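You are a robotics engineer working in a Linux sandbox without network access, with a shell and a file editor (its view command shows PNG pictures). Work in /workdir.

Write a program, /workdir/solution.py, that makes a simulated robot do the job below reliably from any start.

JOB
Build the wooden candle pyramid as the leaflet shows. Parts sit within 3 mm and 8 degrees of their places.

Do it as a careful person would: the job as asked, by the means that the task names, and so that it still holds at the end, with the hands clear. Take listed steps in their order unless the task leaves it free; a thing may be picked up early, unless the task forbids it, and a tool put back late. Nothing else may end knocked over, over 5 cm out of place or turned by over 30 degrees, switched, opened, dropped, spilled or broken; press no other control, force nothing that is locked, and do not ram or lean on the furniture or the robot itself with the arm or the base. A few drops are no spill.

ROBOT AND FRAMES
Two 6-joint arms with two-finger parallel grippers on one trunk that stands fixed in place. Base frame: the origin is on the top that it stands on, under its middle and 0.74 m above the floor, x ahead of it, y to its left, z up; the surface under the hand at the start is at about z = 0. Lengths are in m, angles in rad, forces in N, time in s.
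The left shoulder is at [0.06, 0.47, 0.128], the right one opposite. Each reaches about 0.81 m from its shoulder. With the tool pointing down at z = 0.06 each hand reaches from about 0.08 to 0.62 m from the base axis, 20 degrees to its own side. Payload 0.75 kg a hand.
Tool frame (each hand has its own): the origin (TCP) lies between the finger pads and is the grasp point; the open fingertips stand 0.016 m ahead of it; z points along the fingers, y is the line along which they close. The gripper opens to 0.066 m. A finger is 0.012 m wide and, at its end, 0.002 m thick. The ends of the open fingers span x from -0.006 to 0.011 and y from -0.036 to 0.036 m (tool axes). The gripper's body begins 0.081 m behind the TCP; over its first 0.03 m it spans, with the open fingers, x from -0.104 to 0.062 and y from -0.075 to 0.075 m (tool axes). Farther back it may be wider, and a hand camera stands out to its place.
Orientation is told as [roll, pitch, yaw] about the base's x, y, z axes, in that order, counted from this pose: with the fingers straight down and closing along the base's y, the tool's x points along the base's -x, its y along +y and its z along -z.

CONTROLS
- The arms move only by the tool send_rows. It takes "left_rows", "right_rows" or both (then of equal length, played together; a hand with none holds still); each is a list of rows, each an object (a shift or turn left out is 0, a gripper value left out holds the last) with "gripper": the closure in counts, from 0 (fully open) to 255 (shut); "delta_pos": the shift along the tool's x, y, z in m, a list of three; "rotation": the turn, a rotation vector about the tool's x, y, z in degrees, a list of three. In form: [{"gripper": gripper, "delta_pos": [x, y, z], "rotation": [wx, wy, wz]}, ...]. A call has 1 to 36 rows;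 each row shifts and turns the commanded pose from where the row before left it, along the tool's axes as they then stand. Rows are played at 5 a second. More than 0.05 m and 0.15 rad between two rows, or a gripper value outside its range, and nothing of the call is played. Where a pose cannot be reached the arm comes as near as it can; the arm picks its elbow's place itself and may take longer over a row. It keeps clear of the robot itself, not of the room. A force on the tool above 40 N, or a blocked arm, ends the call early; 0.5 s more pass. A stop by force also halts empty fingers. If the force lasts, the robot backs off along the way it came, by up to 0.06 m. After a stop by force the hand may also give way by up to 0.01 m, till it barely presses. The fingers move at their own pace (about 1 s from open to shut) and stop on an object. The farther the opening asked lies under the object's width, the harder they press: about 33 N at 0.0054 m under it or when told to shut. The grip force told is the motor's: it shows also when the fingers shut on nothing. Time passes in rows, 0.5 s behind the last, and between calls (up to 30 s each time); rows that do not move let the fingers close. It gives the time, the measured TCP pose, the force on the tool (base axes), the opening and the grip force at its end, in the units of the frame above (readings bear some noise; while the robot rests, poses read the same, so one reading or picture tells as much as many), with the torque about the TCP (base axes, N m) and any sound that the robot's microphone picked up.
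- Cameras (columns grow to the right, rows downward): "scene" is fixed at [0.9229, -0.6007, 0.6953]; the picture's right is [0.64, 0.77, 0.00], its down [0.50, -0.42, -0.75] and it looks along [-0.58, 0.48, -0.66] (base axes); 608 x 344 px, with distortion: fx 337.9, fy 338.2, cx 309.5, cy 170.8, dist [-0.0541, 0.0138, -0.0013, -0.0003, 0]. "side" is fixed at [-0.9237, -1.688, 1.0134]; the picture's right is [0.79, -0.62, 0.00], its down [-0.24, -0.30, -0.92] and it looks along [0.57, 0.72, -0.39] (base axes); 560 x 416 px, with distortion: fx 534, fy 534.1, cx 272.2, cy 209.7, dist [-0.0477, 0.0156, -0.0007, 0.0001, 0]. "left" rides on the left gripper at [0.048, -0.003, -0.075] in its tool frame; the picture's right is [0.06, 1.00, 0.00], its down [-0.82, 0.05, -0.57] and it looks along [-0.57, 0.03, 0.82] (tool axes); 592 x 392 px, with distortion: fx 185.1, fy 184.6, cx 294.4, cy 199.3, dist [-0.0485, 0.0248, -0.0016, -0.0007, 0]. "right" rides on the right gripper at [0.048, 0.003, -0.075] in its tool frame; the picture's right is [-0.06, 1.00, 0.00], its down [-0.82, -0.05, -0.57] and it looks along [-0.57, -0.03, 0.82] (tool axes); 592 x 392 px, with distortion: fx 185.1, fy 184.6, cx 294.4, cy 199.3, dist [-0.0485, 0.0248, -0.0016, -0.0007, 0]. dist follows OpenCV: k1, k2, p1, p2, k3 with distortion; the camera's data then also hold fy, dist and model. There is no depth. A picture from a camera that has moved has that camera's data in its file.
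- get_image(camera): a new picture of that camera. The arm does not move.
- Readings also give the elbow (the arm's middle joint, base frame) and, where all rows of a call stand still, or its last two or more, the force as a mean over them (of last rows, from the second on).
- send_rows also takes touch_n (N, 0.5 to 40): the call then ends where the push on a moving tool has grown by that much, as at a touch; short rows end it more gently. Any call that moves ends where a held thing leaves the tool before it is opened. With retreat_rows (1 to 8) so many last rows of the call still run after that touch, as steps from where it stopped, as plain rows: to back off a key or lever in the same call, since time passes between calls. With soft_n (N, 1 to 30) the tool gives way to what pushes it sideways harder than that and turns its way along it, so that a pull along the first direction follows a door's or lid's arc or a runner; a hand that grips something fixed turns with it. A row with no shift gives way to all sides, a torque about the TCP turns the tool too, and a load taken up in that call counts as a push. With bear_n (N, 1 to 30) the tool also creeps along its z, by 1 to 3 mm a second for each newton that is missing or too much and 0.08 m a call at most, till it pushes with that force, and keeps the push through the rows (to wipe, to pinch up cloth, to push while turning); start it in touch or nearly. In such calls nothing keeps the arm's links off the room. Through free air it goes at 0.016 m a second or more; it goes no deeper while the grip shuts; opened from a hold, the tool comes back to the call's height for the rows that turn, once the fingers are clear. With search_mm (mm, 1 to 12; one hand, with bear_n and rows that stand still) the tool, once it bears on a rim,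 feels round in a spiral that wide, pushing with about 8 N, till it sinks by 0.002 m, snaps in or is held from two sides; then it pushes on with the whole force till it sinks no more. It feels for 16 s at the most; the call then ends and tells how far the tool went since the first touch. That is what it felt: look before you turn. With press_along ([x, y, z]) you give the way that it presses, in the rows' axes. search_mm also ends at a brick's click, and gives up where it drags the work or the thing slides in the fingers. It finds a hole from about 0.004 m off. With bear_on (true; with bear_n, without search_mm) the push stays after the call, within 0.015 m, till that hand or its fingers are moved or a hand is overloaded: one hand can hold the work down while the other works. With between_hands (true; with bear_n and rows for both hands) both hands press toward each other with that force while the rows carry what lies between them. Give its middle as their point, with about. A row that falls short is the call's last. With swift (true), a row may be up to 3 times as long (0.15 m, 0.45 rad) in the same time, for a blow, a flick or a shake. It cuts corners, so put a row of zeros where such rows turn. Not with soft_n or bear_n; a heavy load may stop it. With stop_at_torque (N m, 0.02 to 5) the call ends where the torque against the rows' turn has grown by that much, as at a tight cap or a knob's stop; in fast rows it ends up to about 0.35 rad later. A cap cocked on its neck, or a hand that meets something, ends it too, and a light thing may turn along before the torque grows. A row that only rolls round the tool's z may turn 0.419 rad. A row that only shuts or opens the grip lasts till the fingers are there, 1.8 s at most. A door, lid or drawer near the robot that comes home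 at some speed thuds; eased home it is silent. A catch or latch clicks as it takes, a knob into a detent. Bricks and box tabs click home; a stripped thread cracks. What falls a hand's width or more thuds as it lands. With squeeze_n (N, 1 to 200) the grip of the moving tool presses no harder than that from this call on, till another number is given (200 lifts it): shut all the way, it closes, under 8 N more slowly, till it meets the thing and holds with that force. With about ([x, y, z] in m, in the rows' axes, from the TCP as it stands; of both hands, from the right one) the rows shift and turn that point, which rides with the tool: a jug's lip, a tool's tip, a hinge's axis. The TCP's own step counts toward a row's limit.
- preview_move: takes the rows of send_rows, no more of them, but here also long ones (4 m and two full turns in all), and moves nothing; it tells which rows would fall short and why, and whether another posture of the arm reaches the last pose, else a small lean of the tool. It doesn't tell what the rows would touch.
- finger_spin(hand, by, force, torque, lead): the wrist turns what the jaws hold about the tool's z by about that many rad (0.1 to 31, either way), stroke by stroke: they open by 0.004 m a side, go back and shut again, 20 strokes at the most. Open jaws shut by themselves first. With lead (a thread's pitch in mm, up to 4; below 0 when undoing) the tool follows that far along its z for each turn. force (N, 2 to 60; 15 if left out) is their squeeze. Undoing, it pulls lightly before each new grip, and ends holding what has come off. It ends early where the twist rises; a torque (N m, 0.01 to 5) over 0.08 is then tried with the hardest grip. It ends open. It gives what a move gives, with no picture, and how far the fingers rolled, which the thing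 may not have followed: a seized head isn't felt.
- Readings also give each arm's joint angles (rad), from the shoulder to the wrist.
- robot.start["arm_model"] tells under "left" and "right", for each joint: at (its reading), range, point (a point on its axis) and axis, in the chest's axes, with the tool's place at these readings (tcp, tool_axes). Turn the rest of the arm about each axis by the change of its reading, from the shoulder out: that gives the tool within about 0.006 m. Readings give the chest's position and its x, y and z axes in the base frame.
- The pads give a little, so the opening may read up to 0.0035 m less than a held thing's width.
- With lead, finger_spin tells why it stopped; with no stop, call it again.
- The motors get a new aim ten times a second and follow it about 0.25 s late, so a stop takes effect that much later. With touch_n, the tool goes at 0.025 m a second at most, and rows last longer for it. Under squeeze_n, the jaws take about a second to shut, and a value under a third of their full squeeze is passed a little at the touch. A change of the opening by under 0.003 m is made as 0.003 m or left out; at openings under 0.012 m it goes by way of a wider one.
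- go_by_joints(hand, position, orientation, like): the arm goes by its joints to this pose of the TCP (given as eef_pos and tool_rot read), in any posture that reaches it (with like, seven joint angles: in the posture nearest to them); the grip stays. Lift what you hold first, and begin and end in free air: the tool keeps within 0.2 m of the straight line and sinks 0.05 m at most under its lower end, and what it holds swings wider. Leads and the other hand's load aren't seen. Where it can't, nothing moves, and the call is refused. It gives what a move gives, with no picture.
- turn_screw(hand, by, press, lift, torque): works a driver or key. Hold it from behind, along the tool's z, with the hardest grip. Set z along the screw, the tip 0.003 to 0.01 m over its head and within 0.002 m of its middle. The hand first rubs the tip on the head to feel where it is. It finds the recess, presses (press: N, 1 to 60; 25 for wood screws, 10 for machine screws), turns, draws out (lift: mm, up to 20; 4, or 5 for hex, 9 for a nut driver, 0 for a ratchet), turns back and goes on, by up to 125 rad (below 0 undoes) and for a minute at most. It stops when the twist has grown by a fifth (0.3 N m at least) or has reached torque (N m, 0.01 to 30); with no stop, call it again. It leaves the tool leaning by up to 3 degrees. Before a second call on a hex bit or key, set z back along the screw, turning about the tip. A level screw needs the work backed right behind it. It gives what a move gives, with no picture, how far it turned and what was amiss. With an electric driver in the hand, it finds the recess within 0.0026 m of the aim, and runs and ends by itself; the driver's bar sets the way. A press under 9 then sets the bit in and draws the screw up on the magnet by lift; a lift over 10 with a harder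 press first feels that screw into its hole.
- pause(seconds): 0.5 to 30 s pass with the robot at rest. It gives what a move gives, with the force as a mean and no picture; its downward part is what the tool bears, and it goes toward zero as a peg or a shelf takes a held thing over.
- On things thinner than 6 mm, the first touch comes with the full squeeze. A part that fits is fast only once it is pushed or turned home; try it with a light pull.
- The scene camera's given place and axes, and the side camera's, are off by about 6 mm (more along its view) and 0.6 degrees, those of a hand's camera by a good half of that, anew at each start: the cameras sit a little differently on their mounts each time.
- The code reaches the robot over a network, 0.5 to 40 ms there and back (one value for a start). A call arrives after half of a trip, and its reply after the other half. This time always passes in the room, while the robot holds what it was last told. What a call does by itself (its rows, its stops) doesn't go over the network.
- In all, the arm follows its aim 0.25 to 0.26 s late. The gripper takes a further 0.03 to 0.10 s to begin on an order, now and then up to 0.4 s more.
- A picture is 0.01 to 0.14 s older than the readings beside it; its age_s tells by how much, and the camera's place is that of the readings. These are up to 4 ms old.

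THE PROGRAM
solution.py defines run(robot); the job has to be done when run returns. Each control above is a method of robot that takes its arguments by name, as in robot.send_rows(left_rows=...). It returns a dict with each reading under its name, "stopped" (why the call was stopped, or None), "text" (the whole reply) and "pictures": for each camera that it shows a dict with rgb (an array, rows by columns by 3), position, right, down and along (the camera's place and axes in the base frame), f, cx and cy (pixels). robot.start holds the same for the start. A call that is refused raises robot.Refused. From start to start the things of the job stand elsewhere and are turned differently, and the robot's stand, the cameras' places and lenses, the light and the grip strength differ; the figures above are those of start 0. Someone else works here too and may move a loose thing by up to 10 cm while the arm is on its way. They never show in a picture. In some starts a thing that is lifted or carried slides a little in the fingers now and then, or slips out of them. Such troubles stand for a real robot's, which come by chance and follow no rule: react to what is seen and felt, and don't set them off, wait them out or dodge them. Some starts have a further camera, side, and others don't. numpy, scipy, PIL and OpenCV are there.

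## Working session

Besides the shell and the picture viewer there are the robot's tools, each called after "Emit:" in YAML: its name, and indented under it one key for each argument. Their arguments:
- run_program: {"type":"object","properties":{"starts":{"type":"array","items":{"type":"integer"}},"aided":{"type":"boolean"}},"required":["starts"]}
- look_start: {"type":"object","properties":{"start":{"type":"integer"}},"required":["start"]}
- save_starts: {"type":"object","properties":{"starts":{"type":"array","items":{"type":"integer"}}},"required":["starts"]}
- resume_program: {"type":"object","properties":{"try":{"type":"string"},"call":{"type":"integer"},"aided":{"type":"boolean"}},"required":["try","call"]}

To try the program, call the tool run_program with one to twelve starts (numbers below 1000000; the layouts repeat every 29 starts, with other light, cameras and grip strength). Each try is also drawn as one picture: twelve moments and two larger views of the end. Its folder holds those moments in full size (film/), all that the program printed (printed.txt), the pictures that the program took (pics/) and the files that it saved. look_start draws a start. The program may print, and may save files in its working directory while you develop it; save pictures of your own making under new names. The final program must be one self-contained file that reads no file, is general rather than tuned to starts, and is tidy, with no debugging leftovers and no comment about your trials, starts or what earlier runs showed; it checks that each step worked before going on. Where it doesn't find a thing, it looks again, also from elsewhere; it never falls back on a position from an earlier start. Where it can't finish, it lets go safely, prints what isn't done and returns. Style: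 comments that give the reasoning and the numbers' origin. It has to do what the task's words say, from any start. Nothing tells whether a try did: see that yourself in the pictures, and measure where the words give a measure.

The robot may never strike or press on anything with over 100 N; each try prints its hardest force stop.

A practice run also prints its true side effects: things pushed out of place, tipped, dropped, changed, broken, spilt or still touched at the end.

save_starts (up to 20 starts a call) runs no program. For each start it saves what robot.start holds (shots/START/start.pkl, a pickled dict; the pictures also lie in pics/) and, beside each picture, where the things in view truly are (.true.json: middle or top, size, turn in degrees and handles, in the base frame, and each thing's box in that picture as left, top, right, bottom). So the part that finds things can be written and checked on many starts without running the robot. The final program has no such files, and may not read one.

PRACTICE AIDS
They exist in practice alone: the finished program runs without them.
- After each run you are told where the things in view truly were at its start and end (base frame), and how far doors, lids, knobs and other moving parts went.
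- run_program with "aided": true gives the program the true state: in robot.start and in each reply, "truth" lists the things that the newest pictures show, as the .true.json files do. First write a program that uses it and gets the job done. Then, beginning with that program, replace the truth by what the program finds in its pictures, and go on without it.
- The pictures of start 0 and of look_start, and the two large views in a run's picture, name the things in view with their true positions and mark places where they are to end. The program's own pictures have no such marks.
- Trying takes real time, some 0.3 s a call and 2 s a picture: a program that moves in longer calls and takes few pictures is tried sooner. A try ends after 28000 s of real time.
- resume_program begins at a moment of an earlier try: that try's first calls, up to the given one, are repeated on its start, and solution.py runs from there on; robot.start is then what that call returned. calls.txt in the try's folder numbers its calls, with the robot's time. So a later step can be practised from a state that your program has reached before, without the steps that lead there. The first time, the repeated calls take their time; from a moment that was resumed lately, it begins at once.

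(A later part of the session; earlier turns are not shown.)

```bash
cd /workdir; cat src/40_space.py src/45_calibrate.py src/48_survey.py
```

```text
# ---------------------------------------------------------------------------- keeping clear

def spheres():
    """Spheres (centre, radius) on one finger and on the rest of the hand, finest at the fingertip."""
    finger = FINGERS[1][1].surface
    tip = finger[:, 2] > -12 * MM
    fine, coarse, palm = thinned(finger[tip], 4.5 * MM), thinned(finger[~tip], 13 * MM), thinned(PALM.surface, 26 * MM)
    return (np.vstack([np.c_[fine, np.zeros(len(fine))], np.c_[coarse, np.full(len(coarse), 2 * MM)]]),
            np.c_[palm, np.full(len(palm), 6 * MM)])


FINGER_SPHERES, PALM_SPHERES = spheres()
AMPLE = 30 * MM  # clearances are not told apart beyond this


def hand_spheres(gap):
    finger = FINGER_SPHERES + [0, min(gap, WIDEST) / 2, 0, 0]
    return np.vstack([finger, finger * [1, -1, 1, 1], PALM_SPHERES])


def ease(Q):
    """A cost for postures: it grows toward the joints' limits and is infinite out of reach."""
    margin = np.minimum(Q - LOWEST, HIGHEST - Q)
    return np.nan_to_num((0.1 / (margin + 0.1)).sum(-1) + 0.1 * np.abs(Q[..., 3]) + 0.05 * np.abs(Q[..., 5]), nan=np.inf)


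def least_distance(points, radii, solids, table=True):
    """For each set of spheres (first axis), how near it comes to the solids or the table."""
    best = np.minimum((points[..., 2] - radii).min(1), AMPLE) if table else np.full(len(points), AMPLE)
    low, high = points.min(1) - radii.max() - AMPLE, points.max(1) + radii.max() + AMPLE
    for shape, T in solids:
        box = apply(T, shape.corners)
        sets = np.flatnonzero(((low < box.max(0)) & (high > box.min(0))).all(1) & (best > 0))
        if len(sets):
            P = apply(inv(T), points[sets].reshape(-1, 3)).reshape(len(sets), -1, 3)
            beyond = np.maximum(shape.corners[0] - P, P - shape.corners[-1]).max(2) - radii
            i, j = np.nonzero(beyond < best[sets, None])
            np.minimum.at(best, sets[i], np.maximum(shape.distance(P[i, j]), beyond[i, j] + radii[j]) - radii[j])
    return best


class Field:
    """A distance function as a table over a box (its lowest and highest corner), AMPLE beyond."""

    CELL = 2 * MM

    def __init__(self, distance, low, high):
        self.low = low - AMPLE - self.CELL
        grid = np.stack(np.meshgrid(*map(np.arange, self.low, high + AMPLE + 2 * self.CELL, [self.CELL] * 3), indexing="ij"), -1)
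        self.table = np.array([distance(slab.reshape(-1, 3)).reshape(slab.shape[:2]) for slab in grid], np.float32)

    def __call__(self, P):
        cell = np.clip(((P - self.low) / self.CELL + 0.5).astype(np.int32), 0, np.array(self.table.shape) - 1)
        return self.table[cell[..., 0], cell[..., 1], cell[..., 2]]


PALM_FIELD = Field(PALM.distance, *PALM.corners[[0, -1]])
SHANK_FIELD = Field(lambda P: np.maximum(FINGERS[1][1].distance(P), P[:, 2] + 12 * MM), *FINGERS[1][1].corners[[0, -1]])
SLIM = {SHAPES[kind]: thinned(SHAPES[kind].skin, 7 * MM) for kind in FALLEN}


def slim_distance(H, gap, solids):
    """The parts are slim enough to pass between the spheres, so their points are measured against the hand too."""
    best, middle = np.full(len(H), AMPLE), (H @ shift(z=-0.11))[:, :3, 3]
    for shape, T in solids:
        if shape in SLIM:
            near = np.flatnonzero(np.linalg.norm(middle - apply(T, shape.middle), axis=1) < 0.135 + AMPLE + shape.radius)
            if len(near):
                P = apply(inv(H[near]) @ T, SLIM[shape])
                best[near] = np.minimum(best[near], PALM_FIELD(P).min(1) - MM)
                P[..., 1] = np.abs(P[..., 1]) - min(gap, WIDEST) / 2
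                best[near] = np.minimum(best[near], SHANK_FIELD(P).min(1) - MM)
    return best


class Space:
    """The two arms among the things on the table."""

    def __init__(self, robot):
        self.robot = robot
        self.arms = [Arm(robot, "left"), Arm(robot, "right")]
        self.arms[1].other, self.arms[0].other = self.arms
        self.bodies = []
        self.unseen = []  # solids that stand for whatever has not been looked at yet

    def solids(self, arm, skip=()):
        """What is in the arm's way; skip may name bodies and the other arm."""
        other = arm.other
        return (BARRIERS + self.unseen + ([] if other in skip else other.solids())
                + [(b.shape, b.place) for b in self.bodies if b.holder is not arm and b not in skip and b.holder not in skip])

    @staticmethod
    def room(H, gap, solids, table=True):
        """Clearance of a hand at work, where the fingertips need only a third of what the rest needs."""
        shape = hand_spheres(gap)
        tips = shape[:, 3] == 0
        return np.min([3 * least_distance(apply(H, shape[tips, :3]), shape[tips, 3], solids, table),
                       least_distance(apply(H, shape[~tips, :3]), shape[~tips, 3], solids, table), slim_distance(H, gap, solids)], 0)

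    def clearance(self, arm, Q, gap=None):
        """How near the arm, or what it holds, comes to anything at each of the joint vectors Q."""
        gap = arm.gap if gap is None else gap
        shape, H, solids = hand_spheres(gap), arm.hand(Q), self.solids(arm)
        elbow, wrist, _ = (T[:, None, :3, 3] for T in arm.frames(Q + arm.zeros))
        links = elbow + np.linspace(0, 1, 9)[:, None] * (wrist - elbow)
        best = np.minimum(slim_distance(H, gap, solids), least_distance(
            np.hstack([apply(H, shape[:, :3]), links]), np.r_[shape[:, 3], np.full(links.shape[1], 0.04)], solids))
        if arm.held:  # the barriers are for the hand alone
            skin = SLIM[arm.held.shape]
            best = np.minimum(best, least_distance(apply(H @ arm.held.own, skin), np.zeros(len(skin)), FIXTURES + solids[len(BARRIERS):]))
        return best

    def route(self, arm, goal, gap=None, margin=15 * MM):
        """Joint stops from where the arm is to the goal, or None. The margin allows for the arm's lag; it
        shrinks toward ends that lie closer to something themselves."""
        start = arm.q
        ends = arm.hand(np.array([start, goal]))[:, :3, 3]
        room = self.clearance(arm, np.array([start, goal]), gap)
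        room -= 0.3 * np.abs(room) + 0.5 * MM

        def length(a, b):
            T = arm.tool(np.linspace(a, b, 5))
            steps = change(T[:-1], T[1:])
            return np.linalg.norm(steps[:, :3], axis=1).sum() + 0.12 * np.linalg.norm(steps[:, 3:], axis=1).sum()

        def free(a, b):
            Q = np.linspace(a, b, 2 + int(length(a, b) / 0.012))
            away = np.linalg.norm(arm.hand(Q)[:, None, :3, 3] - ends, axis=2)
            need = np.minimum((room + 0.2 * away).min(1), margin)
            return all((self.clearance(arm, Q[k::4], gap) > need[k::4]).all() for k in (2, 0, 1, 3) if len(Q[k::4]))

        def exits(q):
            """The joints themselves and those reached from them by rising or drawing back, nearest first."""
            H, found = arm.hand(q), [q]
            for far in (0.05, 0.1, 0.16, 0.24):
                inward = unit((arm.shoulder - H[:3, 3]) * [1, 1, 0])
                ways = np.array([UP, -H[:3, 2], unit(UP + inward), inward, *unit(UP + RANDOM.normal(size=(2, 3)))])
                found += [p for p in arm.joints(pose(far * ways) @ H) if np.isfinite(p).all() and free(q, p)]
            return found

        if free(start, goal):
            return [goal]
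        outs, ins = exits(start), exits(goal)
        pairs = sorted(((a, b) for a in outs for b in ins), key=lambda p: length(start, p[0]) + length(*p) + length(p[1], goal))
        ways = [[a, b] for a, b in pairs[1:25]]
        for a, b in pairs[:60:2]:  # by way of a folded posture, high above everything
            middle = (a + b) / 2
            middle[1:3] = RANDOM.uniform([-0.9, 0.9], [-0.1, 1.7])
            ways.append([a, middle, b])
        for way in ways + [[a, np.r_[a[0], -0.8, 1.4, a[3:]], np.r_[b[0], -0.8, 1.4, b[3:]], b] for a, b in pairs[::5]]:
            if all(free(a, b) for a, b in zip(way, way[1:])):
                return [q for q in way if q is not start and q is not goal] + [goal]
        # In a tight spot, trees of random steps grow from both ends until they meet.
        trees = [[start, q] for q in outs], [[goal, q] for q in ins]
        for tree, other in (trees, trees[::-1]) * 250:
            way = tree[RANDOM.integers(len(tree))]
            q = np.clip(way[-1] + RANDOM.normal(size=6) * 0.4 * 0.05 ** RANDOM.random(), LOWEST + 0.02, HIGHEST - 0.02)
            if free(way[-1], q):
                tree.append(way + [q])
                rest = min(other, key=lambda way: np.linalg.norm(way[-1] - q))
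                if free(q, rest[-1]):
                    way = (tree[-1] + rest[::-1])[::1 if tree is trees[0] else -1]
                    for a in way:  # cut out the detours
                        k = next(k for k, b in enumerate(way) if b is a)
                        del way[k + 1:next((j for j in range(len(way) - 1, k + 1, -1) if free(a, way[j])), k + 1)]
                    return way[1:]
        return None

    def travel(self, arm, goal, gap=None):
        """Go to these joints, opening or closing empty fingers to `gap` on the way. False if no way is free."""
        routes = (self.route(arm, goal, None if gap is None else max(gap, arm.gap), margin * MM) for margin in (15, 10, 7))
        stops = next(filter(None, routes), None) if np.isfinite(goal).all() else None
        if stops is None:
            return False
        arm.swing(stops, grip=None if gap is None else counts(gap))
        return True

    def look(self, arm):
        picture = self.robot.get_image(camera=arm.side)["pictures"][arm.side]
        return View(arm, arm.q, self.bodies, picture)
# ---------------------------------------------------------------------------- calibration

def find_fingers(view):
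    """Place a camera on its hand from the open fingers in its picture."""
    arm, tips = view.arm, Body("tips", None)
    tips.holder, tips.own = arm, np.eye(4)
    view.near_screens = []
    loose = spread(arm.eye, 4, 0.4)  # the task's error of a hand's camera
    search([view], tips, loose)
    fit([view], {tips: (np.eye(4), loose)})
    arm.eye = inv(tips.own) @ arm.eye
    arm.calibrate(arm.errors)


class Calibration:
    """Learns both arms' errors from pictures of the base, whose place on the table is learnt with them."""

    # Deviations of an arm's errors, set to give the 2 to 6 degrees and some millimetres that the task tells.
    ARM = np.r_[[0.03] * 6, [0.005] * 3, [0.005] * 3, [0.002] * 3, [0.002] * 3]

    def __init__(self, arms, base):
        self.arms, self.base, self.origin = arms, base, base.own
        self.sizes = np.r_[self.ARM, self.ARM, 0.05, 0.05, 0.5]
        self.x, self.cover = np.zeros(len(self.sizes)), np.eye(len(self.sizes))
        self.sights = []

    def adopt(self, x):
        errors = x * self.sizes
        for k, arm in enumerate(self.arms):
            arm.calibrate(errors[18 * k:18 * k + 18])
        self.base.own = self.origin @ shift(*errors[36:38]) @ turn(2, errors[38])

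    def slopes(self, measure):
        """A measure's value and its slopes by each unknown."""
        values = []
        for nudge in np.vstack([1e-4 * np.eye(len(self.x)), 0 * self.x]):
            self.adopt(self.x + nudge)
            values.append(measure())
        return values[-1], (np.array(values[:-1]) - values[-1]).T / 1e-4

    def misses(self):
        blocks = []
        for arm in self.arms:
            mine = [s for s in self.sights if s[0].arm is arm]
            if mine:
                views, seen, root = zip(*mine)
                miss = change(self.base.own @ np.array(seen), arm.camera(np.array([v.q for v in views])))
                blocks.append(np.einsum("kij,kj->ki", np.array(root), miss))
        return np.vstack(blocks).ravel()

    def solve(self):
        for _ in range(3):
            miss, J = self.slopes(self.misses)
            trust = np.repeat(1 / (1 + (miss.reshape(-1, 6) ** 2).mean(1) / 4), 6)  # a false fit must not drag the rest
            self.cover = np.linalg.inv(J.T @ (J * trust[:, None]) + np.eye(len(self.x)))
            self.x = self.x - self.cover @ (J.T @ (trust * miss) + self.x)
        self.adopt(self.x)

    def add(self, view):
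        """Find the base in this view, within what is still unknown, and learn from it."""
        arm, probe = view.arm, Body("base", self.base.own)
        view.C = arm.camera(view.q)
        _, J = self.slopes(lambda: change(probe.own, view.C @ inv(arm.camera(view.q)) @ self.base.own))
        doubt = np.linalg.cholesky(J @ self.cover @ J.T + np.diag([1e-6] * 3 + [3e-5] * 3))
        turned = np.linalg.norm(doubt[5]) > 0.2
        search([view], probe, doubt * ([[1]] * 5 + [[0.3 if turned else 1]]),
               [probe.own @ turn(2, k * 15 * DEG) for k in (range(-4, 4) if turned else (0, 0))])
        view.C = view.expected = self.base.own @ inv(probe.own) @ view.C
        usual, view.spread = view.spread, spread(shift(z=0.25), 10, 4)
        share, count = fit([view], {self.base: spread(np.eye(4), 0.001, 0.001)})[self.base]
        view.spread = usual
        if share < 0.35 or count < 80:
            return False
        # Edge errors run alike along an outline, and the arm's model itself is good to 0.3 mm and 1.5 mrad.
        doubt = np.linalg.inv(view.firmness / 3 + np.eye(6)) + np.diag([0.3 * MM] * 3 + [0.0012] * 3) ** 2
        self.sights.append((view, inv(self.base.own) @ view.C, np.linalg.cholesky(np.linalg.inv(doubt)).T))
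        self.solve()
        return True


# ---------------------------------------------------------------------------- the first look round

# Until the table has been seen, the hands stay above a slab that holds the tallest part (the spindle, 150 mm)
# and clear of a wedge that holds the leaflet on its stand.
UNSEEN = Shape(hulls=[prism(rectangle(-200, 800, -800, 800), 0, 160),
                      [(x, y, z) for y in (-420, 420) for x, z in ((410, 0), (800, 0), (555, 270), (800, 270))]])
PARTS = dict(turntable=1, yoke=1, hub=1, tree=1, bell=1, vane=6, snowman=1)  # those that lie loose, easiest first


def overhead(arm, degrees, out, tilt, z=0.23):
    """Joints for a hand above the table: its bearing and distance from the shoulder and its outward tilt."""
    return arm.joints(pose(arm.shoulder * [1, 1, 0]) @ turn(2, arm.sign * degrees * DEG) @ shift(out, 0, z)
                      @ turn(1, -tilt * DEG) @ FINGERS_DOWN)


def aimed(centre, distance, elevation, count):
    """Random camera poses that show a point in the part of the picture that the fingers leave free."""
    return (pose(centre) @ turn(2, RANDOM.uniform(-np.pi, np.pi, count)) @ turn(1, (90 + RANDOM.uniform(*elevation, count)) * DEG)
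            @ turn(2, RANDOM.normal(np.pi / 2, 0.5, count)) @ shift(z=-RANDOM.uniform(*distance, count))
            @ turn(0, -RANDOM.uniform(0.0, 0.45, count)))


def drum(centre, radius, top):
    """A solid that stands for a part of the table not known at present (radius in mm)."""
    return Shape([solid((radius, 0), (radius, top / MM))]), pose(centre * [1, 1, 0])


class Survey(Space):
    """Gets to know the arms and the table."""

    base = None

    def rest(self, arm):
        """Fold the arm away, above its own side, with the base in sight if that can be."""
        stops = [overhead(arm, degrees, 0.24, 0, 0.26) for degrees in (-20, 15, -55)]
        if self.base:
            eye = np.array([0.22, 0.42 * arm.sign, 0.37])
            x, y, z = self.base.place[:3, 3] - eye
            camera = pose(eye) @ turn(2, np.arctan2(y, x)) @ turn(1, np.arctan2(np.hypot(x, y), z) - 0.35) @ turn(2, np.pi / 2)
            stops.insert(0, arm.joints(camera @ inv(arm.eye)))
        for q in filter(lambda q: np.isfinite(q).all(), stops):
            if np.abs(q - arm.q).max() < 0.05 or self.clearance(arm, q[None])[0] > 10 * MM and self.travel(arm, q):
                arm.local = np.eye(4)
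                if not arm.held and arm.gap < 0.05:
                    arm.grip(WIDEST)  # out of the camera's way
                return
        raise Trouble(f"the {arm.side} arm finds no way back")

    def tour(self, arm, stops):
        """Pictures from those of the stops that can be reached, nearest next."""
        stops = [q for q in stops if np.isfinite(q).all() and self.clearance(arm, q[None])[0] > 10 * MM]
        views = []
        while stops:
            if self.travel(arm, stops.pop(int(np.argmin([np.abs(q - arm.q).max() for q in stops])))):
                views.append(self.look(arm))
        return views

    def sweeps(self, offset=0):
        """Each arm looks down on its side of the table, in two arcs round its foot."""
        views = []
        for arm in self.arms:
            if not arm.held:
                self.rest(arm.other)
                views += self.tour(arm, [overhead(arm, degrees + offset, 0.24, -10) for degrees in (-108, -72, -36, 0, 36)]
                                   + [overhead(arm, degrees + offset, 0.41, 18) for degrees in (-82, -58, -34, -10, 14)])
                self.rest(arm)
        return views

    def around(self, arm, centre, count, distance=(0.22, 0.34), elevation=(35, 88)):
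        """Pictures of a place from postures that differ as much as they can."""
        Q = arm.joints(aimed(centre, distance, elevation, 3000) @ inv(arm.eye))
        Q = Q[(Q[:, 4] > 0.4) & (np.abs(Q[:, 5]) < 2.2) & (np.abs(Q[:, 3]) < 1.6)][:400]
        Q = Q[self.clearance(arm, Q) > 12 * MM]
        stops = list(Q[:1])
        while 0 < len(stops) < count:
            stops.append(Q[np.min([np.linalg.norm((Q - q) * [2, 2, 2, 1, 1, 0.7], axis=1) for q in stops], 0).argmax()])
        return self.tour(arm, stops)

    def survey(self):
        self.unseen = [(UNSEEN, np.eye(4))]
        for arm in self.arms:
            find_fingers(View(arm, arm.q, [], self.robot.start["pictures"][arm.side]))
            arm.sync()
        for arm in self.arms:
            self.rest(arm)
        views = self.sweeps()
        place = next(Finder(views, TABLE, []).peaks("base", rests("base"), 1), None)
        if place is None:
            raise Trouble("the base is not to be seen")
        self.base = Body("base", place)
        self.bodies.append(self.base)
        calibration = Calibration(self.arms, self.base)
        for arm in self.arms:
            close = self.around(arm, self.base.place[:3, 3], 8)
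            if sum(calibration.add(view) for view in close) < 4:
                raise Trouble(f"the {arm.side} camera can't make out the base")
            views += close
            self.rest(arm)
        for view in views:
            view.C = view.expected = view.arm.camera(view.q)
        # What is missed may have been moved between the pictures, so each new round uses its own alone.
        for offset in (12, -12, 6, -6):
            if self.take_stock(views):
                self.unseen = []
                return
            views = self.sweeps(offset)
        raise Trouble("not all parts are to be found")

    def all(self, kind):
        return [body for body in self.bodies if body.kind == kind]

    def take_stock(self, views):
        """Find what is not known yet. True if nothing is missing then."""
        finder, complete = Finder(views, TABLE, self.bodies), True
        for kind, count in dict(leaflet=1, rack=1, rail=1, holder=1, **PARTS).items():
            for body in finder.find(kind, count - len(self.all(kind))):
                self.bodies += [body] + self.contents(finder, body)
            complete &= len(self.all(kind)) == count
        return complete

    def contents(self, finder, stand):
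        """The parts that stand in the rack (pillars in one row, candles in the other) or in the star's holder."""
        found = []
        if stand.kind == "rack":
            rows = [[shift(x * MM, y * MM, 8 * MM) for y in (-60, 0, 60)] for x in (30, -30)]
            red = [finder.colour_at("red", (stand.place @ row @ shift(z=35 * MM))[:, :3, 3]) for row in rows]
            note("rows", *red)
            found = [Body(kind, T, stand) for kind, row in zip(("pillar", "candle"), rows[::1 if red[1] > red[0] else -1]) for T in row]
        elif stand.kind == "holder":
            found = [Body("star", shift(z=4.3 * MM), stand)]
            self.confirm(finder.best_views(found[0]), found[0])
        for body in found:
            finder.accept(body)
        return found

    def riders(self, body):
        """The parts on a wheel, which show its turn better than it does itself."""
        return [b for b in self.bodies if b.parent is body and body.spins]

    def audit(self, views, reach, bodies=None):
        """See that the things within reach of these views are still where they were."""
        near = [b for b in bodies or self.bodies if not (b.holder or b.excused or b.kind == "leaflet")
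                and min(np.linalg.norm(apply(view.seen(b), b.shape.middle)) for view in views) < reach] if views else []
        if near:
            memory = Memory(near, views)
            found = fit(views, {body: play(body) for body in near})
            note("audit", " ".join("%s %.2f/%d" % (b.kind[:3], s, n) for b, (s, n) in found.items() if n > 10))
            memory.restore()
            for body, (share, count) in found.items():
                # At a glance, a wheel that has turned by a spoke looks much the same, so only small turns are allowed.
                if share < SEEN - 0.05 and count > 25 and not self.confirm(views, body, 24):
                    if not (body.parent in near and self.confirm(views, body.parent, 24) and self.confirm(views, body, 24)):
                        raise Lost(body)

    def confirm(self, views, body, span=180):
        """Whether a body is close to where it is thought to be. A wheel may have turned there by `span` degrees."""
        riders = self.riders(body)
        free = {link: play(link, 1 if link in riders else 2) for link in body.chain + riders}
        start = Memory(free, views)
        if body.spins:
            found = fit_turned(views, free, body, min(span, 90) if body.kind == "star" else span)
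        else:
            found = fit(views, free, ((10, 4.0), (5, 2.0), (3, 1.2), (3, 0.9)))
        own, (share, count) = body.own, overall(found, [body] + riders)
        note("confirm", body, share, count)
        start.restore()
        if share > SEEN + 0.08 and count > 20:
            body.own = own
        return body.own is own
```

```bash
cd /workdir; cat src/20_vision.py
```

```text
# ---------------------------------------------------------------------------- seeing

TABLE_COLOUR = np.array([110.0, 150.0, 122.0])  # pictures are balanced so that the green top has this colour
RANDOM = np.random.default_rng(0)


def cross_matrix(p):
    return np.cross(np.eye(3), p)


def spread(frame, mm, degrees):
    """Turns standard normal numbers into small motions of a body: with these deviations along and about the
    axes of `frame`, which is given in the body's axes."""
    R, p = frame[:3, :3], frame[:3, 3]
    sizes = np.r_[np.broadcast_to(mm, 3) * MM, np.broadcast_to(degrees, 3) * DEG]
    return np.block([[R, cross_matrix(p) @ R], [np.zeros((3, 3)), R]]) * sizes


def upright_spread(T, mm, degrees, about=(0, 0, 0)):
    """The same with the base frame's axes, for a body at T, turning about a point of the body."""
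    return spread(pose(about, T[:3, :3].T), mm, degrees)


class View:
    """What a hand's camera sees at the joints q, from the pose C, and what stands in its way. Without a
    picture it serves to judge a viewpoint."""

    def __init__(self, arm, q, bodies, picture=None):
        self.arm, self.q, self.bodies, self.mate = arm, q, bodies, None
        data = arm.robot.start["pictures"][arm.side] if picture is None else picture
        self.f, self.c = np.array([data["f"], data["fy"]]), np.array([data["cx"], data["cy"]])
        self.lens, self.size = np.array(data["dist"], float), np.array(np.shape(data["rgb"])[1::-1])
        if picture is not None:
            self.rgb = np.array(picture["rgb"], np.uint8)
            some = self.rgb[:220:4, ::4].reshape(-1, 3).astype(float)  # the fingers fill the rest
            green = some[(some[:, 1] > 1.06 * some[:, 0]) & (some[:, 1] > some[:, 2]) & (some[:, 1] > 45)]
            if len(green) > 600:
                arm.gain = TABLE_COLOUR / np.median(green, 0)
            self.gain = arm.gain.astype(np.float32)
        self.C = self.expected = arm.camera(q)
        # A calibrated arm's error at the work, 0.12 m before the camera.
        self.spread = spread(shift(z=0.12), 0.6, 0.2)
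        other = arm.other
        self.other_hand = other.hand()
        self.near_screens = [(shape, inv(arm.eye) @ shift(y=s * arm.gap / 2)) for s, shape in FINGERS]
        self.far_screens = [(shape, shift(y=s * other.gap / 2)) for s, shape in FINGERS] + [(PALM, np.eye(4))]

    @property
    @functools.lru_cache(6)
    def image(self):
        return self.rgb * self.gain

    @property
    def hand(self):
        return self.C @ inv(self.arm.eye)

    def seen(self, body):
        """The body's pose in the camera's frame."""
        if body.holder is self.arm:
            return inv(self.arm.eye) @ body.own
        if body.holder:
            return inv(self.C) @ (self.mate.hand if self.mate else self.other_hand) @ body.own
        return inv(self.C) @ body.place

    def project(self, P):
        x, y = (P[..., i] / np.maximum(P[..., 2], 1e-4) for i in (0, 1))
        k1, k2, p1, p2, _ = self.lens
        r2 = np.minimum(x * x + y * y, 4)
        radial = 1 + r2 * (k1 + r2 * k2)
        return np.stack([x * radial + 2 * p1 * x * y + p2 * (r2 + 2 * x * x),
                         y * radial + p1 * (r2 + 2 * y * y) + 2 * p2 * x * y], -1) * self.f + self.c

    def covers(self, P, uv):
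        """Within the picture, less its far corners, where the lens model no longer holds."""
        return (P[:, 2] > 0.02) & (np.hypot(P[:, 0], P[:, 1]) < 1.35 * P[:, 2]) & ((uv > 4) & (uv < self.size - 5)).all(1)

    def unhidden(self, P, bodies):
        other = inv(self.C) @ (self.mate.hand if self.mate else self.other_hand)
        screens = [(b.shape, self.seen(b)) for b in bodies] + [(shape, other @ T) for shape, T in self.far_screens]
        free = np.ones(len(P), bool)
        for shape, T in self.near_screens + screens:
            T = inv(T)
            free[free] = ~shape.hides(T[:3, 3], apply(T, P[free]))
        return free

    def edges(self, bodies, screens=None):
        """For each body the edge points that should show: body point, pixel, normal in the picture (outward
        on outlines), whether it is an outline, and a weight."""
        parts = []
        for k, body in enumerate(bodies):
            T = self.seen(body)
            points, tangents, outward, outline = body.shape.edges(inv(T)[:3, 3])
            parts.append(np.c_[points, apply(T, points), tangents @ T[:3, :3].T, outward @ T[:3, :3].T, outline, np.full(len(points), k)])
        rows = np.vstack(parts)
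        rows = rows[self.covers(rows[:, 3:6], self.project(rows[:, 3:6]))]
        screens = self.bodies if screens is None else screens
        rows = rows[self.unhidden(rows[:, 3:6], list(bodies) + [b for b in screens if b not in bodies])]
        P = rows[:, 3:6]
        uv = self.project(P)
        along = self.project(P + Shape.STEP * MM * rows[:, 6:9]) - uv
        normal = unit(along[:, ::-1] * [-1, 1])
        normal *= np.where(((self.project(P + 1e-4 * rows[:, 9:12]) - uv) * normal).sum(1) < 0, -1, 1)[:, None]
        weight = np.minimum(np.linalg.norm(along, axis=1) / 3, 1)  # points closer than 3 px tell the same
        i, j = cKDTree(uv).query_pairs(3.6, output_type="ndarray").T
        across = np.abs(((uv[j] - uv[i]) * normal[i]).sum(1))
        blurred = (across > 0.7) & (across < 2.6) & (np.abs((normal[i] * normal[j]).sum(1)) > 0.8)
        weight[np.union1d(i[blurred], j[blurred])] *= 0.2  # edges this close run together in the picture
        return [(rows[m, :3], uv[m], normal[m], rows[m, 12] > 0, weight[m]) for m in rows[:, 13] == np.arange(len(bodies))[:, None]]

    def sample(self, image, uv, how=cv2.INTER_LINEAR):
        uv = uv.astype(np.float32)
        return cv2.remap(image, uv[..., 0], uv[..., 1], how, borderMode=cv2.BORDER_REPLICATE)

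    def steps(self, uv, normal, reach):
        """The four strongest colour steps across each edge point: their offsets (px) and strengths."""
        offsets = np.arange(-reach - 1.5, reach + 1.51, 0.5)
        line = uv[:, None] + offsets[:, None] * normal[:, None]
        profile = sum(self.sample(self.image, line + k * normal[:, None, ::-1] * [-1, 1], cv2.INTER_CUBIC) for k in (-1, 0, 1)) / 3
        slope = np.sqrt(((profile[:, 2:] - profile[:, :-2]) ** 2).mean(2))
        a, b, c = slope[:, :-2], slope[:, 1:-1], slope[:, 2:]
        strength = np.where((b > a) & (b >= c), b, 0)
        at = offsets[2:-2] + 0.25 * (a - c) / np.minimum(a - 2 * b + c, -1e-6)
        order = np.argsort(-strength, axis=1)[:, :4]
        return np.take_along_axis(at, order, 1), np.take_along_axis(strength, order, 1)

    @functools.lru_cache(5)
    def directions(self):
        """Per pixel: the edges' doubled direction, which averages out in clutter."""
        smooth = cv2.GaussianBlur(self.image, (0, 0), 0.9)
        gx, gy = cv2.Sobel(smooth, -1, 1, 0) / 8, cv2.Sobel(smooth, -1, 0, 1) / 8
        xx, xy, yy = (gx * gx).sum(2), (gx * gy).sum(2), (gy * gy).sum(2)
        return np.dstack([xx - yy, 2 * xy]) / (xx + yy + 120)[..., None]

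    @functools.lru_cache(15)
    def field(self, colour, blur):
        """The edges' directions and the likeness to a colour, blurred."""
        edges = cv2.GaussianBlur(self.directions(), (0, 0), blur) * np.float32(np.hypot(1, blur / 1.5))
        return np.dstack([edges, cv2.GaussianBlur(self.likeness(colour), (0, 0), blur)])

    @functools.lru_cache(5)
    def likeness(self, colour):
        return likeness(colour, cv2.GaussianBlur(self.image, (0, 0), 0.7))

    def open_to(self, bodies, hands=True):
        """Per pixel: 1 where neither a hand nor one of these bodies stands in the picture."""
        mask = np.ones(self.size[::-1], np.uint8)
        other = inv(self.C) @ self.other_hand
        screens = self.near_screens + [(shape, other @ T) for shape, T in self.far_screens]
        screens += [(shape, inv(self.C) @ T) for shape, T in FIXTURES]
        for shape, T in screens * hands + [(b.shape, self.seen(b)) for b in bodies]:
            for piece in shape.pieces:
                P = apply(T, piece)
                P = P[(P[:, 2] > 0.005) & (np.hypot(P[:, 0], P[:, 1]) < 2.5 * P[:, 2])]
                if len(P) > 2:
                    cv2.fillConvexPoly(mask, cv2.convexHull(np.round(self.project(P)).astype(np.int32)), 0)
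        return cv2.erode(mask, np.ones((3, 3)))


def above(x, limit, width):
    return np.clip(0.5 + 0.5 * (x - limit) / width, 0, 1)


def likeness(colour, image):
    """How well each pixel suits a colour, 0 to 1. The limits lie between the clusters of the parts' pixels,
    in log ratios of the channels, which shadows hardly change."""
    r, g, b = np.log(np.moveaxis(image, -1, 0) + 12)
    warm, yellow, light = r - g, g - b, (r + g + b) / 3
    wood = above(warm, -0.17, 0.05) * above(-warm, -0.42, 0.08) * above(-yellow, -0.75, 0.1) * above(light, 4.15, 0.2)
    return {"black": lambda: above(-g, -4.2, 0.25),
            "table": lambda: above(-warm, 0.17, 0.05) * above(yellow, 0.08, 0.04),
            "green": lambda: above(yellow - warm, 0.72, 0.12) * above(-warm, 0.3, 0.1),
            "red": lambda: above(warm - 0.5 * yellow, 0.24, 0.1),
            "yellow": lambda: above(yellow - warm, 0.54, 0.1) * above(warm, -0.14, 0.06) * above(yellow, 0.5, 0.1),
            "white": lambda: wood * above(-yellow, -0.25, 0.05) * above(-warm, -0.04, 0.05) * above(light, 4.6, 0.2),
            "grey": lambda: above(warm, -0.14, 0.05) * above(-warm, -0.06, 0.05) * above(-yellow, -0.28, 0.06),
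            "pale": lambda: wood * above(yellow - 2 * warm, 0.2, 0.09) * above(yellow, 0.15, 0.05),
            "birch": lambda: wood * above(-warm, -0.13, 0.13),
            "brown": lambda: wood * above(2 * warm - yellow, -0.14, 0.09),
            "wood": lambda: wood * above(yellow + warm, 0.14, 0.06)}[colour]()


def search(views, body, motions, starts=None, count=700):
    """Random search for a body about its pose, or about each of several, with normal numbers put through
    `motions`. It narrows in from a blurred picture to a sharp one and returns the best score."""
    results = []
    for start in [body.own] if starts is None else starts:
        body.own = start
        sights, size = [], 1.0
        for view in views:
            (points, uv, normal, outline, weight), = view.edges([body])
            if len(points) > 5:
                some = RANDOM.choice(len(points), min(len(points), 110), replace=False, p=weight / weight.sum())
                T = view.seen(body)
                sights.append((view, T, points[some], normal[some], outline[some], weight.sum() ** 0.5))
                moved = view.project(apply(T @ motion(RANDOM.normal(size=(20, 6)) @ motions.T), points[some]))
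                size = max(size, np.median(np.abs(moved - uv[some])) * 1.5)
        best, scale, top = np.zeros((1, 6)), 1.0, -1.0
        while sights and scale * size > 0.45:
            blur = 5.0 if scale * size > 12 else 2.5 if scale * size > 4 else 1.0
            n = count if scale == 1 else count // 3
            tries = np.vstack([best, best[RANDOM.integers(len(best), size=n)] + scale * RANDOM.normal(size=(n, 6))])
            moves, score = motion(tries @ motions.T), -0.004 * (tries ** 2).sum(1)
            for view, T, points, normal, outline, share in sights:
                uv, field = view.project(apply(T @ moves, points)), view.field(COLOURS[body.kind], blur)
                value = view.sample(field, uv)
                value = (value[..., 0] * (normal[:, 0] ** 2 - normal[:, 1] ** 2) + value[..., 1] * 2 * normal[:, 0] * normal[:, 1]).mean(1)
                if outline.any():
                    across = normal[outline] * (1 + blur)
                    inner, outer = (view.sample(field, uv[:, outline] + s * across)[..., 2].mean(1) for s in (-1, 1))
                    value += 0.6 * inner - 0.3 * outer
                score += value * share / sum(s[-1] for s in sights)
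            order = np.argsort(-score)
            best, top, scale = tries[order[:6]], score[order[0]], scale * 0.4
        results.append((top, start @ motion(motions @ best[0])))
    results.sort(key=lambda r: -r[0])
    body.own = results[0][1]
    return results


def fit(views, free, stages=((5, 2.0), (3, 1.2), (3, 0.9))):
    """Fit bodies and cameras to the edges in the pictures.

    free maps each body to its spread about its present pose, or to (pose, spread). Each stage gives how far
    edges are sought and their scale in px. Returns for each body the share of its edges that were found and
    their number; view.firmness tells how well each camera is pinned down."""
    bodies = list(free)
    priors = [p if isinstance(p, tuple) else (b.own, p) for b, p in free.items()] + [(v.expected, v.spread) for v in views]
    slot = {item: np.arange(6 * k, 6 * k + 6) for k, item in enumerate(bodies + list(views))}
    weights = [np.linalg.inv(S @ S.T) for _, S in priors]
    for reach, scale in stages:
        matches = [(view, body, points, uv, normal, weight, *view.steps(uv, normal, reach))
                   for view in views for body, (points, uv, normal, _, weight) in zip(bodies, view.edges(bodies)) if len(points) > 2]
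        for _ in range(3):
            A, b = np.zeros((6 * len(slot), 6 * len(slot))), np.zeros(6 * len(slot))
            found = {body: np.zeros(2) for body in bodies}
            for view in views:
                view.firmness = np.zeros((6, 6))
            for view, body, points, uv, normal, weight, offsets, strength in matches:
                T = view.seen(body)
                P = apply(T, points)
                miss = offsets - ((view.project(P) - uv) * normal).sum(1)[:, None]
                trust = strength ** 2 / (strength ** 2 + 100) / (1 + (miss / scale) ** 2) ** 2
                pick = np.arange(len(P)), (trust * strength ** 0.3).argmax(1)
                miss, trust = miss[pick], trust[pick] * weight
                found[body] += trust.sum(), weight.sum()
                g = normal * view.f / P[:, 2:]
                g = np.c_[g, -(g * P[:, :2]).sum(1) / P[:, 2]]  # px of miss per m in the camera's frame

                def lever(frame):
                    g_there = g @ frame[:3, :3]
                    return np.c_[g_there, np.cross(apply(inv(frame), P), g_there)]

                columns = {link: lever(view.seen(link)) for link in body.chain if link in slot}
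                if body.holder is not view.arm:
                    columns[view] = -lever(np.eye(4))
                    view.firmness += columns[view].T @ (columns[view] * trust[:, None]) / scale ** 2
                    if body.holder and view.mate in slot:
                        columns[view.mate] = lever(inv(view.C) @ view.mate.C)
                J, at = np.hstack(list(columns.values())), np.concatenate([slot[item] for item in columns])
                A[np.ix_(at, at)] += J.T @ (J * trust[:, None]) / scale ** 2
                b[at] += J.T @ (trust * miss) / scale ** 2
            now = [body.own for body in bodies] + [view.C for view in views]
            for at, T, (T0, _), W in zip(slot.values(), now, priors, weights):
                A[np.ix_(at, at)] += W
                b[at] -= W @ change(T0, T)
            moves = motion(np.linalg.solve(A, b).reshape(-1, 6))
            for body, move in zip(bodies, moves):
                body.own = body.own @ move
            for view, move in zip(views, moves[len(bodies):]):
                view.C = view.C @ move
    return {body: (hit / max(total, 1), total) for body, (hit, total) in found.items()}
```

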